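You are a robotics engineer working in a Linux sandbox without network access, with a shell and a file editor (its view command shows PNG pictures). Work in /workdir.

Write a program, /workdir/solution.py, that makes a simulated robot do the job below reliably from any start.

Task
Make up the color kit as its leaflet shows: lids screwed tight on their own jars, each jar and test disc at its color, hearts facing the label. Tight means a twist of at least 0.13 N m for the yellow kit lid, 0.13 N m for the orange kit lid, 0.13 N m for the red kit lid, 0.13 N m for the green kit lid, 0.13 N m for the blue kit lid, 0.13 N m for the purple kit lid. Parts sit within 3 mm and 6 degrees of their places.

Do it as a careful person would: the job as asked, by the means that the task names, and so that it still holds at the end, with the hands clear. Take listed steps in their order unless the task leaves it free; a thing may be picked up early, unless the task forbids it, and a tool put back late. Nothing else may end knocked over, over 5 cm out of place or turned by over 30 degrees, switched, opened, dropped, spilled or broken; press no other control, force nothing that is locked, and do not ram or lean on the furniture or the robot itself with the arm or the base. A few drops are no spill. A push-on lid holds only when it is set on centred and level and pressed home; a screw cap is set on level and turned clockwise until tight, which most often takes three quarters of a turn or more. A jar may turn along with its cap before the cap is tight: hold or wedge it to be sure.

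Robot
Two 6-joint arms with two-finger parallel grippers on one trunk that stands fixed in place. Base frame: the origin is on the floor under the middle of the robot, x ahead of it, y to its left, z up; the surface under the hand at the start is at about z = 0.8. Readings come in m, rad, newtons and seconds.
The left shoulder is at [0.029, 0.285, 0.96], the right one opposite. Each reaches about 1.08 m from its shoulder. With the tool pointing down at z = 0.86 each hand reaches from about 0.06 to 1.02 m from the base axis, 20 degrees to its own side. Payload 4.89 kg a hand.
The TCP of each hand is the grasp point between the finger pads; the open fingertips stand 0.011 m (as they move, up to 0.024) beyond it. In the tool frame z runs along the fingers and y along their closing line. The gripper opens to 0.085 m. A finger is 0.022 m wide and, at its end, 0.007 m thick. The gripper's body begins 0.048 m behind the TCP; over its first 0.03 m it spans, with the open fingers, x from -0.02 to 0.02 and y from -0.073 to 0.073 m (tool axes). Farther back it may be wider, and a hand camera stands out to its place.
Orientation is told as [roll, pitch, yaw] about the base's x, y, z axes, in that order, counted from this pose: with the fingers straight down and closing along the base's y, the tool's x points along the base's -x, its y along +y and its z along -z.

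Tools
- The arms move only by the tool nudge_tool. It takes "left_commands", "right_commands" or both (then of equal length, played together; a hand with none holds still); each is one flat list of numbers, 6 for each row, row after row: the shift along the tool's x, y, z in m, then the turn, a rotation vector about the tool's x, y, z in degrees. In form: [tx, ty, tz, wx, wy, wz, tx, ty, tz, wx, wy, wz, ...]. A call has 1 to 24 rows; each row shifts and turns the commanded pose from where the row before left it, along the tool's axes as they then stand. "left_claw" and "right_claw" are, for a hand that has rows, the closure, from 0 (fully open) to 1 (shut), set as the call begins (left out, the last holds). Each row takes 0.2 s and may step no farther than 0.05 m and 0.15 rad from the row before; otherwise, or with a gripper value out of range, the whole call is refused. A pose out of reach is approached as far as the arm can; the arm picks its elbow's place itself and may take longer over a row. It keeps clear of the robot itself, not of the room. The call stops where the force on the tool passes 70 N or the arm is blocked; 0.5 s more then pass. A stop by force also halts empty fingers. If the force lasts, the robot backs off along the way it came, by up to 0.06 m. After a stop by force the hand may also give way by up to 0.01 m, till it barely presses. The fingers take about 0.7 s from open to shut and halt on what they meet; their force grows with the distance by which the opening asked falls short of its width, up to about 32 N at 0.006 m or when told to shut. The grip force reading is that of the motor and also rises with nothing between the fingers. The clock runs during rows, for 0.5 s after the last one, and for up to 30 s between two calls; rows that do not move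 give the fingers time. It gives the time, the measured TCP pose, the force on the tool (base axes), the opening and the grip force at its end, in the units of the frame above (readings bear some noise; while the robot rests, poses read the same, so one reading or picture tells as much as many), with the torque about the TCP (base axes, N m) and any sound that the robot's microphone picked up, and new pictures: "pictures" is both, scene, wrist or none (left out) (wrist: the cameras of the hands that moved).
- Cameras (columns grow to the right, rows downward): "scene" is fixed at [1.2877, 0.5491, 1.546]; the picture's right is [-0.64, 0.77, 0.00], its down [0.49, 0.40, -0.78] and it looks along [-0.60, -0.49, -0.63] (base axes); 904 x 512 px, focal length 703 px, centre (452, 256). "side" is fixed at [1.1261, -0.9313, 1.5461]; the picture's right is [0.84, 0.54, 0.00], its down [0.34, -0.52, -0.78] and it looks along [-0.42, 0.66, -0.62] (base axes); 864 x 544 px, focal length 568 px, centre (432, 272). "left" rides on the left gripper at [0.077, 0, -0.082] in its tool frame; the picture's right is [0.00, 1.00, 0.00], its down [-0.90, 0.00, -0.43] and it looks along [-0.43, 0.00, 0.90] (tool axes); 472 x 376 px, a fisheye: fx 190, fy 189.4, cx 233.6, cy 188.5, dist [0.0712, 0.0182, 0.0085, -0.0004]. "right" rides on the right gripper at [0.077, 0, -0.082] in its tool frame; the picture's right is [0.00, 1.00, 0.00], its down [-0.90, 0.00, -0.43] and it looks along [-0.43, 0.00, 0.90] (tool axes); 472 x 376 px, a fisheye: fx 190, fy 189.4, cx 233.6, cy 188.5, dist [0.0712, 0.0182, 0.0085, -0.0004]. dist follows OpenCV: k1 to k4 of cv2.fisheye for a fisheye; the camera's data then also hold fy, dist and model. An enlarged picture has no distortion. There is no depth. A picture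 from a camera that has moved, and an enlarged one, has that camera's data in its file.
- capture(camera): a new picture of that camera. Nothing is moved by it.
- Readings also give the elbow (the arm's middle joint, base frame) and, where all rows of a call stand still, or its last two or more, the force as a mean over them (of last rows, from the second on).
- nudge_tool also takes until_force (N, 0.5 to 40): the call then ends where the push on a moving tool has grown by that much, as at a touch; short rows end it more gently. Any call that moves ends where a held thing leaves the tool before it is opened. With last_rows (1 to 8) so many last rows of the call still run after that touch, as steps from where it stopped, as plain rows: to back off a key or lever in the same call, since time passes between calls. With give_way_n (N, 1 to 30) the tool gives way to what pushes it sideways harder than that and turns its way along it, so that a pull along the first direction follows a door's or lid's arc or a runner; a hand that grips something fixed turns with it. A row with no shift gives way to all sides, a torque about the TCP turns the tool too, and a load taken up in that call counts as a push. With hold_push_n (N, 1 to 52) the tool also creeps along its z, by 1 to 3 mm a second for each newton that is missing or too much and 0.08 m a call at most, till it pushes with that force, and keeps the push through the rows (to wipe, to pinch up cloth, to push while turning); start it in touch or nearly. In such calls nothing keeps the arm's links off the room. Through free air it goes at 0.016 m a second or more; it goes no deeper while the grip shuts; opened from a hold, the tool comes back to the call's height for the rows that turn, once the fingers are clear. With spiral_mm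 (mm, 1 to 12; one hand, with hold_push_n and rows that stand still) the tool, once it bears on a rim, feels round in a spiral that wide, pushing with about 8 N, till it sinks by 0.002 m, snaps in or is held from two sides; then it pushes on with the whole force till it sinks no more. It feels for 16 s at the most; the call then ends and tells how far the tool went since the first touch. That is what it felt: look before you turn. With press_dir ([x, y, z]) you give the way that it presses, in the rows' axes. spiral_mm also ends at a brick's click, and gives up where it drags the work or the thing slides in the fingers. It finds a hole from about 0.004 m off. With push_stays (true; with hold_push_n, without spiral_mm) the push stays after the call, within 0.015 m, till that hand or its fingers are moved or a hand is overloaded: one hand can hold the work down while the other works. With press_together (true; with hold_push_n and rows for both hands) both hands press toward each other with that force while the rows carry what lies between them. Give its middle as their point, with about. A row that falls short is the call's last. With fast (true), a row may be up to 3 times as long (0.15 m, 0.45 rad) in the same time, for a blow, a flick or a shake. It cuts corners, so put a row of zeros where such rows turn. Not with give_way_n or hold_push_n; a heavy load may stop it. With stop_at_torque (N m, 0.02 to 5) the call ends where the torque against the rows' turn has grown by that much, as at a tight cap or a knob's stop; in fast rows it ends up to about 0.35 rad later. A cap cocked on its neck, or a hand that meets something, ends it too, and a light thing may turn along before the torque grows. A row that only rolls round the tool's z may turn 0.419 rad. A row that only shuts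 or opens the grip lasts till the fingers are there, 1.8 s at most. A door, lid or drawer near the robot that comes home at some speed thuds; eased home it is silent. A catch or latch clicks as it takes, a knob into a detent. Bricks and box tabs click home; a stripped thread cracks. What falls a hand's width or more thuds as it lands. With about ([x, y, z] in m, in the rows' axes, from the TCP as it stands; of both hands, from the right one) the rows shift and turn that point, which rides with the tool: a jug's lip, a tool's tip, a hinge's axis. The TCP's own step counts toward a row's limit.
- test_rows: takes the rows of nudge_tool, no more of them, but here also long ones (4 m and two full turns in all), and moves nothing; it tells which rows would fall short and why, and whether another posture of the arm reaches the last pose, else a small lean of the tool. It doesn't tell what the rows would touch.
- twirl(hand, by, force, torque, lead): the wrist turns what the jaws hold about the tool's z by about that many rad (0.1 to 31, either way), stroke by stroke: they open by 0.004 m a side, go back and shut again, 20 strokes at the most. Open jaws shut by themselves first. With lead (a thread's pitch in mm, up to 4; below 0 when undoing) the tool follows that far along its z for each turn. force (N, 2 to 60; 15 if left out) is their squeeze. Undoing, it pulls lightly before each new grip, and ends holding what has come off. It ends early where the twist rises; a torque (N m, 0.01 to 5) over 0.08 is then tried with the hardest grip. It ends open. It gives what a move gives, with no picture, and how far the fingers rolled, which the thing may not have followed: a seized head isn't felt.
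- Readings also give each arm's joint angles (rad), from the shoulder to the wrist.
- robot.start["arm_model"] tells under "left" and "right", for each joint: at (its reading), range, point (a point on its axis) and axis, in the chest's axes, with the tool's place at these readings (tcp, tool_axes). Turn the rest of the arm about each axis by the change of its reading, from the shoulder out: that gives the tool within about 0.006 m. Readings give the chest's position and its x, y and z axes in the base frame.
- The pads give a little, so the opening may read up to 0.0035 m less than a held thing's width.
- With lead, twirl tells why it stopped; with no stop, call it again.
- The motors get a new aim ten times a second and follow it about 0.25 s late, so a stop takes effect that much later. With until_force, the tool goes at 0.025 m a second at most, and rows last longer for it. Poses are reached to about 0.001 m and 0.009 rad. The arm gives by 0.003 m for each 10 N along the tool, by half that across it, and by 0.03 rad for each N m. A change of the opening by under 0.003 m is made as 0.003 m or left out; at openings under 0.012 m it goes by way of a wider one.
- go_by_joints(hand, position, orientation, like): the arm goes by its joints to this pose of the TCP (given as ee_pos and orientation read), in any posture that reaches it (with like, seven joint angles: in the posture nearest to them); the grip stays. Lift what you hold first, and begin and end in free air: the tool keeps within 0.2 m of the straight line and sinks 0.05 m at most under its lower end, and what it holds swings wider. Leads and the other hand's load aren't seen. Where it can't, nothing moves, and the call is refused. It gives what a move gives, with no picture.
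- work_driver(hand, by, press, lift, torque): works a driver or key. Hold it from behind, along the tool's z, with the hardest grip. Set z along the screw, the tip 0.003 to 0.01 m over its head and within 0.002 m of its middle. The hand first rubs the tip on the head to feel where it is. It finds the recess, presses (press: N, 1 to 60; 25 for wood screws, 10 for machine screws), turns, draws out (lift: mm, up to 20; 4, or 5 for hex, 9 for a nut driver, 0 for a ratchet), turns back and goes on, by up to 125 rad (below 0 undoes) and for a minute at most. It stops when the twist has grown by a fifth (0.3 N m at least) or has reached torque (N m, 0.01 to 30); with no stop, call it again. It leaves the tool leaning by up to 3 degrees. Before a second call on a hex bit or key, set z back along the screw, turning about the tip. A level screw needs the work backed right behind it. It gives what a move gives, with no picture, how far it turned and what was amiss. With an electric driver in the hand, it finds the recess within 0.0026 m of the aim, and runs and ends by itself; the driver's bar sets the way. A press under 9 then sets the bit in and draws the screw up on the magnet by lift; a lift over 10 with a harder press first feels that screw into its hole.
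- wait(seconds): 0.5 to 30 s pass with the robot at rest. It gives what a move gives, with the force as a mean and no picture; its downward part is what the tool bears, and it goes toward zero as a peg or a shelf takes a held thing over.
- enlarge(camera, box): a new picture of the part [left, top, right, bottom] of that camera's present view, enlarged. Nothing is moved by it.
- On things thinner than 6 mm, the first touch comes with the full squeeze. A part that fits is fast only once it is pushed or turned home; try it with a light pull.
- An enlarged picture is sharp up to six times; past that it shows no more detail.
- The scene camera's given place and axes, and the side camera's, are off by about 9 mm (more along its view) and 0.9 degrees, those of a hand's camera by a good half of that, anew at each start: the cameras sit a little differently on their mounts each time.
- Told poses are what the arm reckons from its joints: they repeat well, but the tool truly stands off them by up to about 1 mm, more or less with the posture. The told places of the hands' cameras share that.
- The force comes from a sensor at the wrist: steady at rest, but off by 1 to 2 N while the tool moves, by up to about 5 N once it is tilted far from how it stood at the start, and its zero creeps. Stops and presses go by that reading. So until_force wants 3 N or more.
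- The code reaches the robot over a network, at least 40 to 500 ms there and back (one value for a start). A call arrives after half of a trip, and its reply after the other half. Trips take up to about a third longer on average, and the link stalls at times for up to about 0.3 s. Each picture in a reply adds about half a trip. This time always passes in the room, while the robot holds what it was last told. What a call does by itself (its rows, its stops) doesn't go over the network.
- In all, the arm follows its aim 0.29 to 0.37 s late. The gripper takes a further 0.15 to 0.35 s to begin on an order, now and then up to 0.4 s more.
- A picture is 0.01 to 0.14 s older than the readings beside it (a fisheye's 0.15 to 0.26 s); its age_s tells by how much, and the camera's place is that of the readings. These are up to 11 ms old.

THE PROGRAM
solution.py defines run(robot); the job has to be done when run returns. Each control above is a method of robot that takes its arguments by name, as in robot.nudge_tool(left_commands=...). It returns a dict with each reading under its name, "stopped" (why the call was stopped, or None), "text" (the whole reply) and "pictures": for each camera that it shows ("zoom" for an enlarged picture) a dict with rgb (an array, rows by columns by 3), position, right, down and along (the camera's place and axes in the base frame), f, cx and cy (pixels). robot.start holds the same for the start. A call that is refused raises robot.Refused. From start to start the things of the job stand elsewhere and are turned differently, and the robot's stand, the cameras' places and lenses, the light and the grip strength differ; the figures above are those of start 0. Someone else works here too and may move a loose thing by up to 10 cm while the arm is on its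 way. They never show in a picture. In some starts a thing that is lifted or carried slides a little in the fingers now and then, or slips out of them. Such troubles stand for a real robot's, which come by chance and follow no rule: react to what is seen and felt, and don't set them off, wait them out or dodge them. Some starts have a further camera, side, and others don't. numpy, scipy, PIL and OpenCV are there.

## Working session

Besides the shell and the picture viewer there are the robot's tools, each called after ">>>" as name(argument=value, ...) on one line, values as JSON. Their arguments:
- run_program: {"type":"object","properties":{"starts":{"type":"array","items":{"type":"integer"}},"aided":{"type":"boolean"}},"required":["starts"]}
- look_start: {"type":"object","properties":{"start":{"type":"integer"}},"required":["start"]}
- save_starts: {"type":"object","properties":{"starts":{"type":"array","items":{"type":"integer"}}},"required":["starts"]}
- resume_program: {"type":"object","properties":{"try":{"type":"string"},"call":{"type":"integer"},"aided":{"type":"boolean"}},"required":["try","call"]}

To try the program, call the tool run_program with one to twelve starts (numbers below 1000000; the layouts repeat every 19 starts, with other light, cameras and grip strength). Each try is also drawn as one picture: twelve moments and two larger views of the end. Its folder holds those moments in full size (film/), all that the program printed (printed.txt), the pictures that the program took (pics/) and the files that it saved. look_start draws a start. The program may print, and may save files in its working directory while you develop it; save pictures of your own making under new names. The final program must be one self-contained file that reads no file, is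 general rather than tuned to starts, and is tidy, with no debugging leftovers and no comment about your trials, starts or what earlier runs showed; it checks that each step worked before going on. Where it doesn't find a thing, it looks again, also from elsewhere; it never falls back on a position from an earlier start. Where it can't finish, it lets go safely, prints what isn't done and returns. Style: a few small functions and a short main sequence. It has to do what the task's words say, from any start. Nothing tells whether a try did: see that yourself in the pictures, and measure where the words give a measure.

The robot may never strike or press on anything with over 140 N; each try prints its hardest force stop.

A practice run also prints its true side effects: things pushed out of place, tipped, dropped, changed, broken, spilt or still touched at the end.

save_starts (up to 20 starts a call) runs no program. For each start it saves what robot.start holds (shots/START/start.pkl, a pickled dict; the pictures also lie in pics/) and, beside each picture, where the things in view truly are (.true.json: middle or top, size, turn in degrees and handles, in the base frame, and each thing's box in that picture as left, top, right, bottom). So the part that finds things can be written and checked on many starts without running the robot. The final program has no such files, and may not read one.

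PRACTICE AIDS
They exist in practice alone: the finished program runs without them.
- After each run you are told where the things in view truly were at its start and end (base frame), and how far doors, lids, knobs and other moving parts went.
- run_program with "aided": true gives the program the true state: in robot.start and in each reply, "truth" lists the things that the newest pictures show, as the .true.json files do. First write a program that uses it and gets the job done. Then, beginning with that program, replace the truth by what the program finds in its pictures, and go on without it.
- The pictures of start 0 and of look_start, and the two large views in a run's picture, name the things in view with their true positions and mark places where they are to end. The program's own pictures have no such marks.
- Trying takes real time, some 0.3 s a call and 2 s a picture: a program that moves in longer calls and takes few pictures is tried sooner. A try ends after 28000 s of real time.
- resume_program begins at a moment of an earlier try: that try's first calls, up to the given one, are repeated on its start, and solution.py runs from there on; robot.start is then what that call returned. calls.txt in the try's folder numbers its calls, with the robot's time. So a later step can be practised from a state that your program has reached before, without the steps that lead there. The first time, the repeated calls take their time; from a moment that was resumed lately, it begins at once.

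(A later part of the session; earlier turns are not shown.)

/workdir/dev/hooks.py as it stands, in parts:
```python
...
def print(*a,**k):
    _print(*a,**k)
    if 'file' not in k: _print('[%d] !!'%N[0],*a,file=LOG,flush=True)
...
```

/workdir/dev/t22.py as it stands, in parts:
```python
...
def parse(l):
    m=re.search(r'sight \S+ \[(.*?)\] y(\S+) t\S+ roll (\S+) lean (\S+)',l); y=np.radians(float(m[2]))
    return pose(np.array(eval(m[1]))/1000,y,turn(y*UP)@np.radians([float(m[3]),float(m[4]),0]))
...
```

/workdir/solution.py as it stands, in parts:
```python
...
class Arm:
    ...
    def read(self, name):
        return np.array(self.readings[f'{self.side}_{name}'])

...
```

View /workdir/v/ends.png

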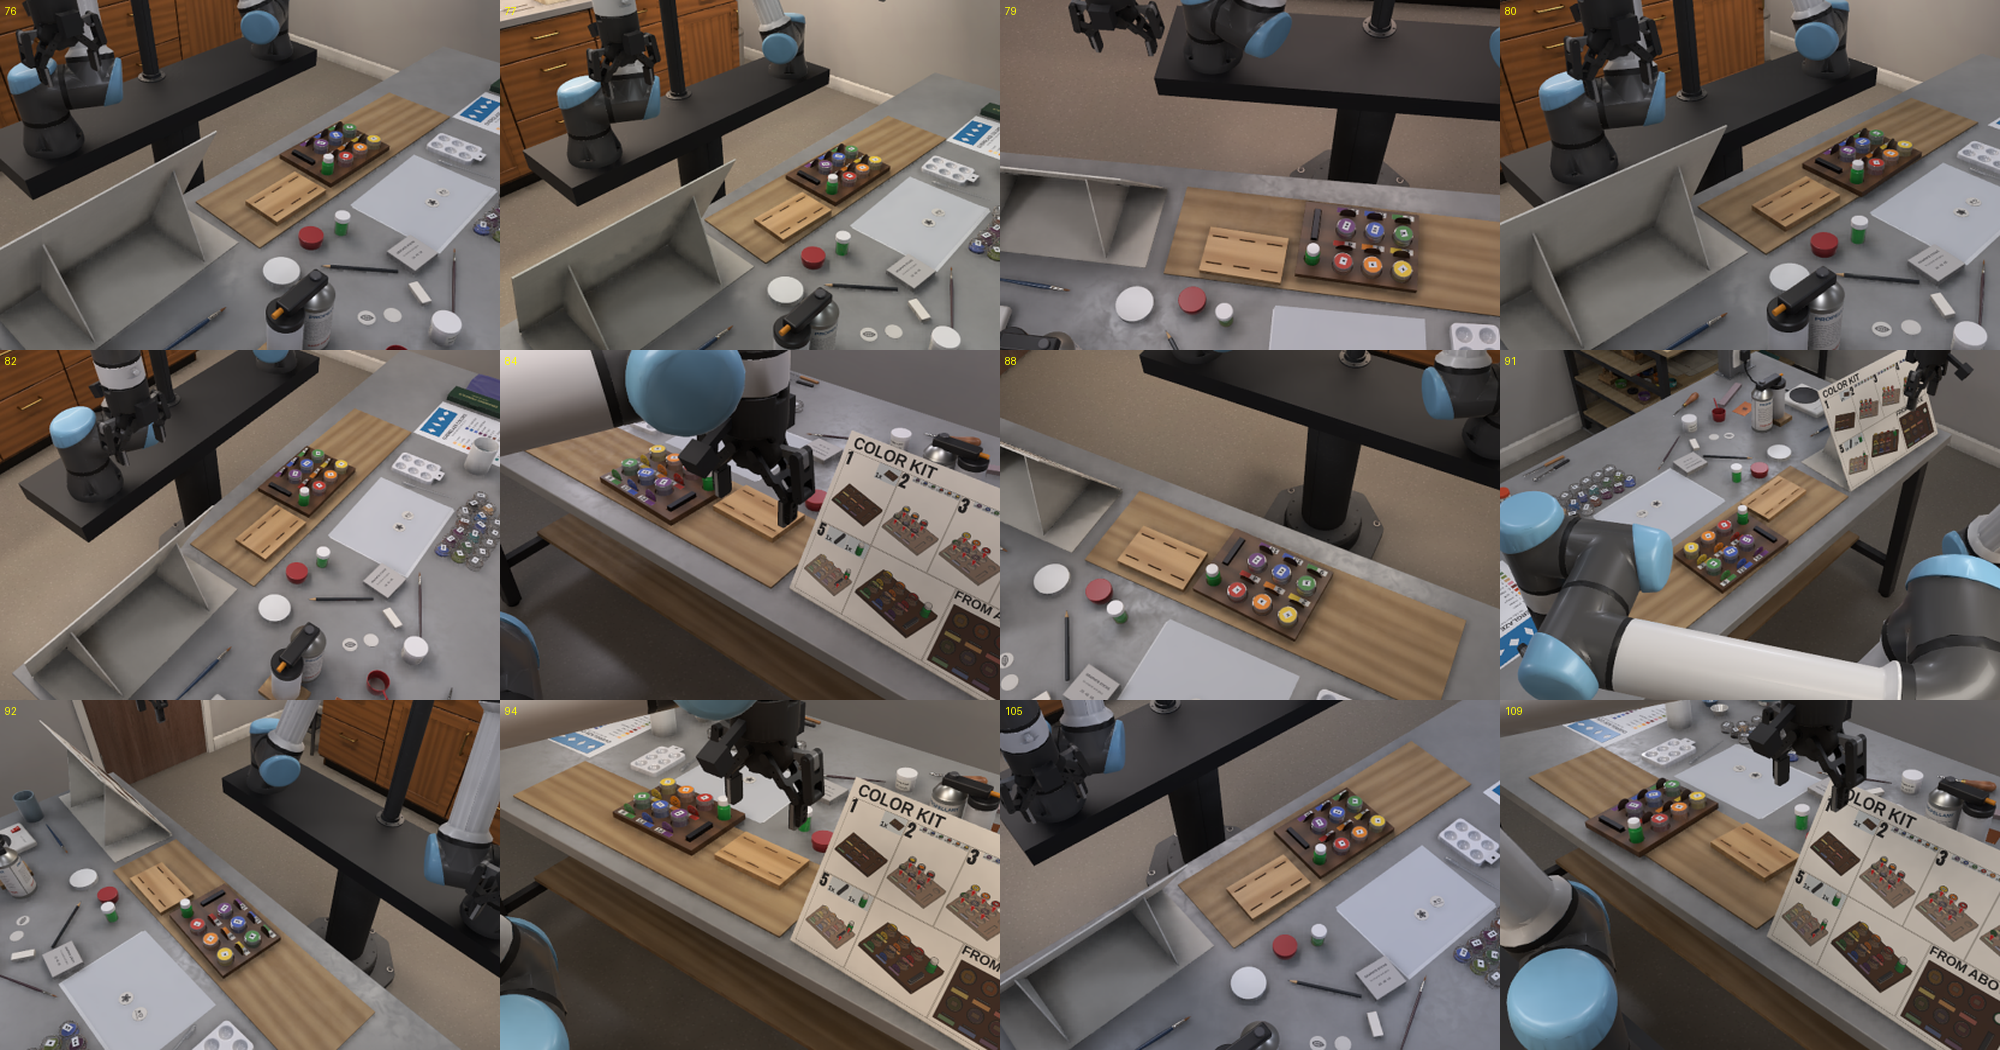

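View /workdir/v/a.png

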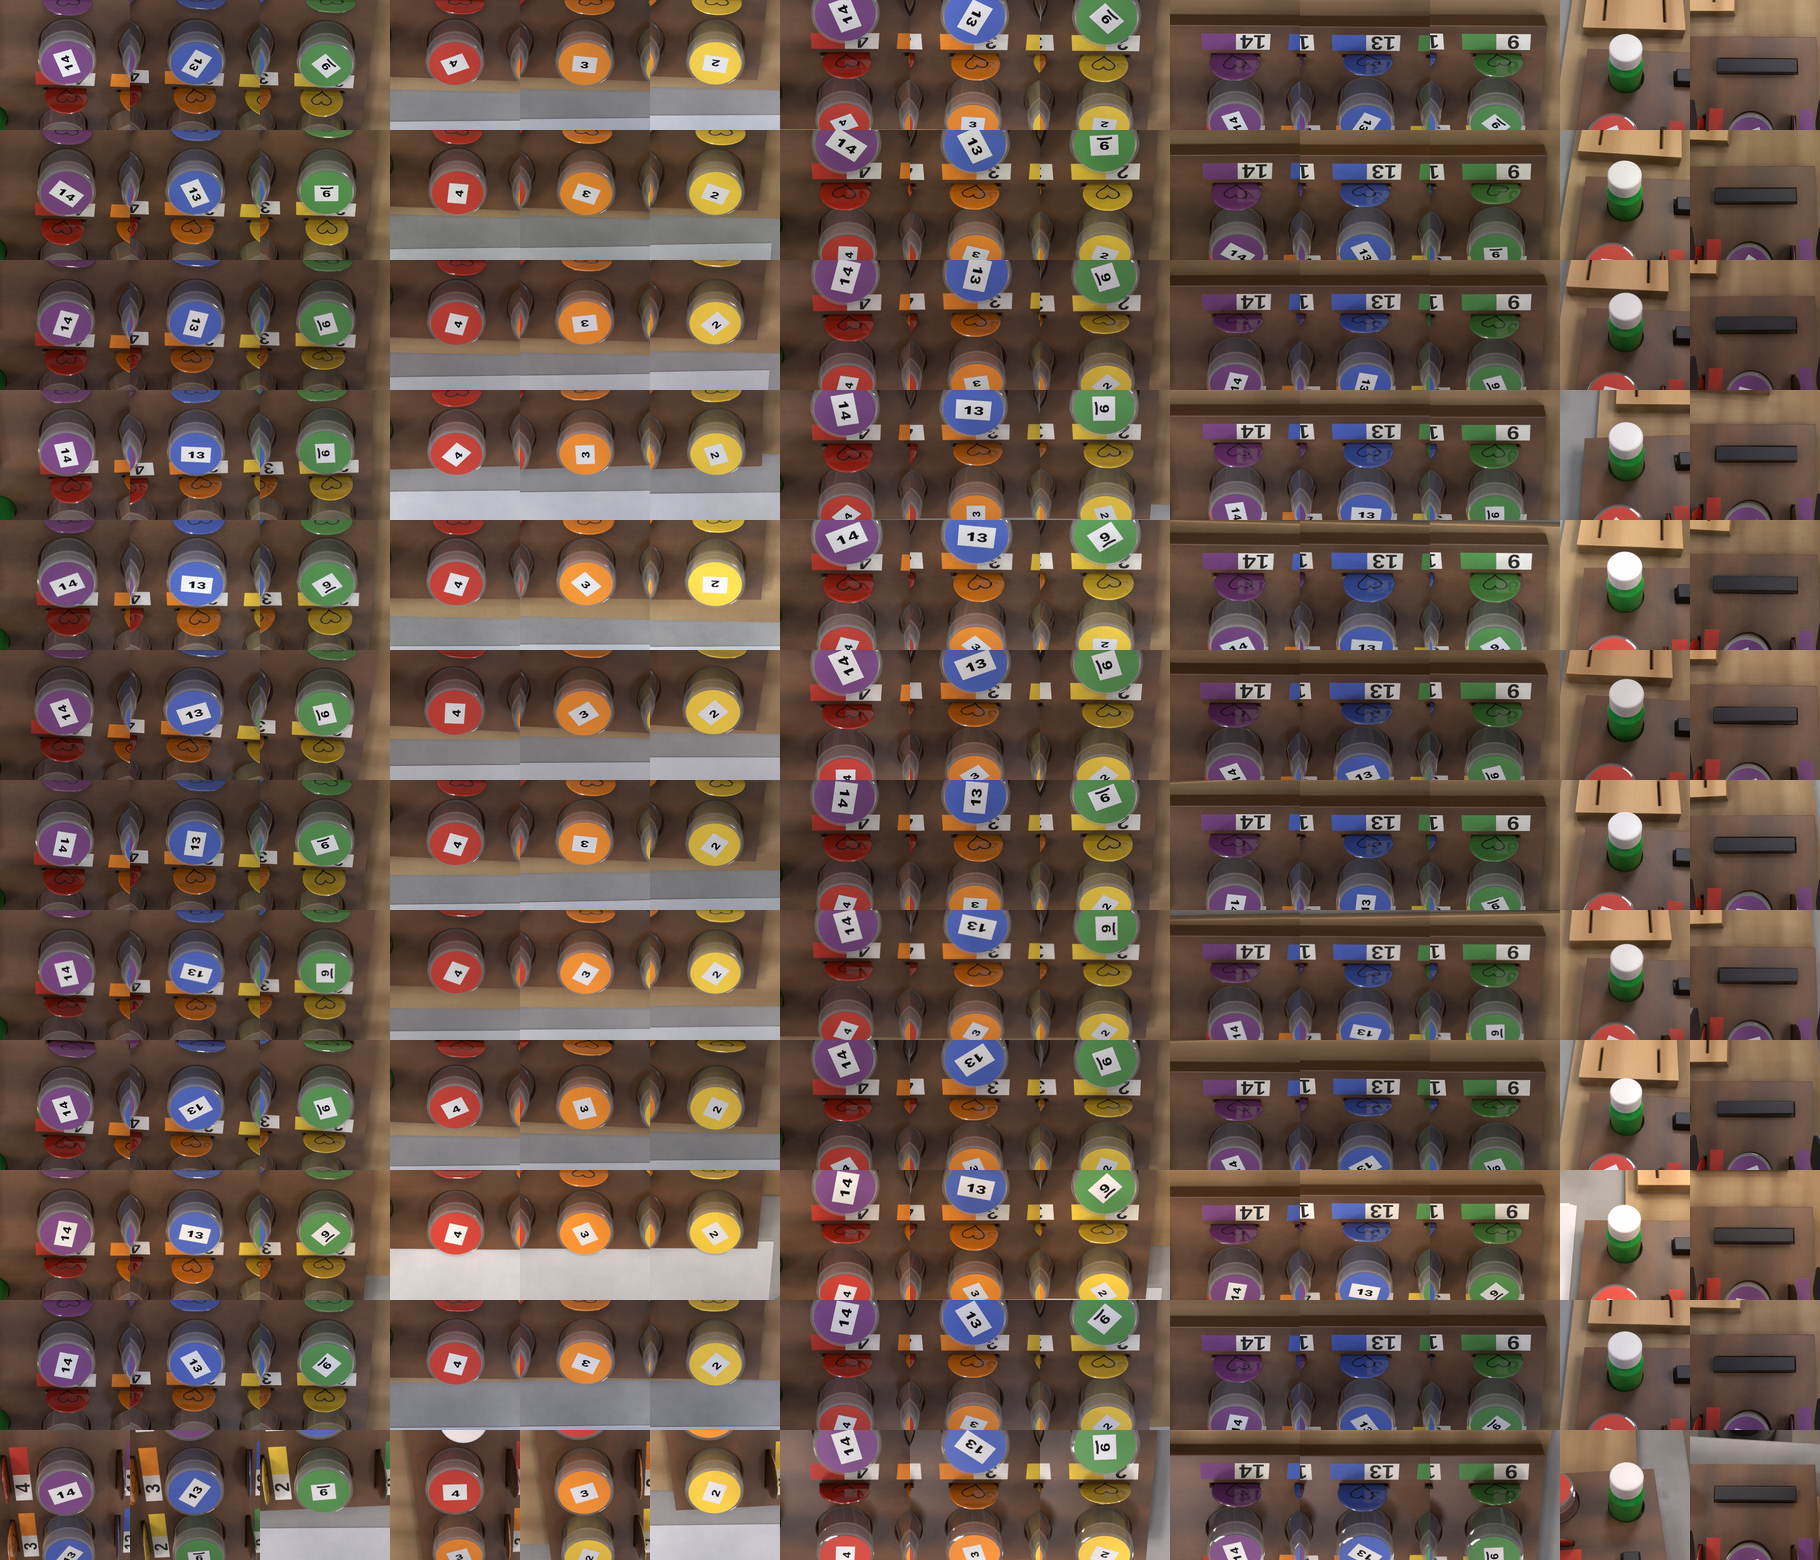

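```bash
cd /workdir && python3 -c "import ast;ast.parse(open('solution.py').read());print('parses')" && wc -l solution.py && ls -l solution.py && grep -nE "open\(|truth|pickle|np\.load|imread|imwrite" solution.py; ls
```

```text
parses
1197 solution.py
-rw-r--r-- 1 agent agent 53728 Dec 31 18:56 solution.py
dev
pics
runs
shots
solution.py
start0
v
```

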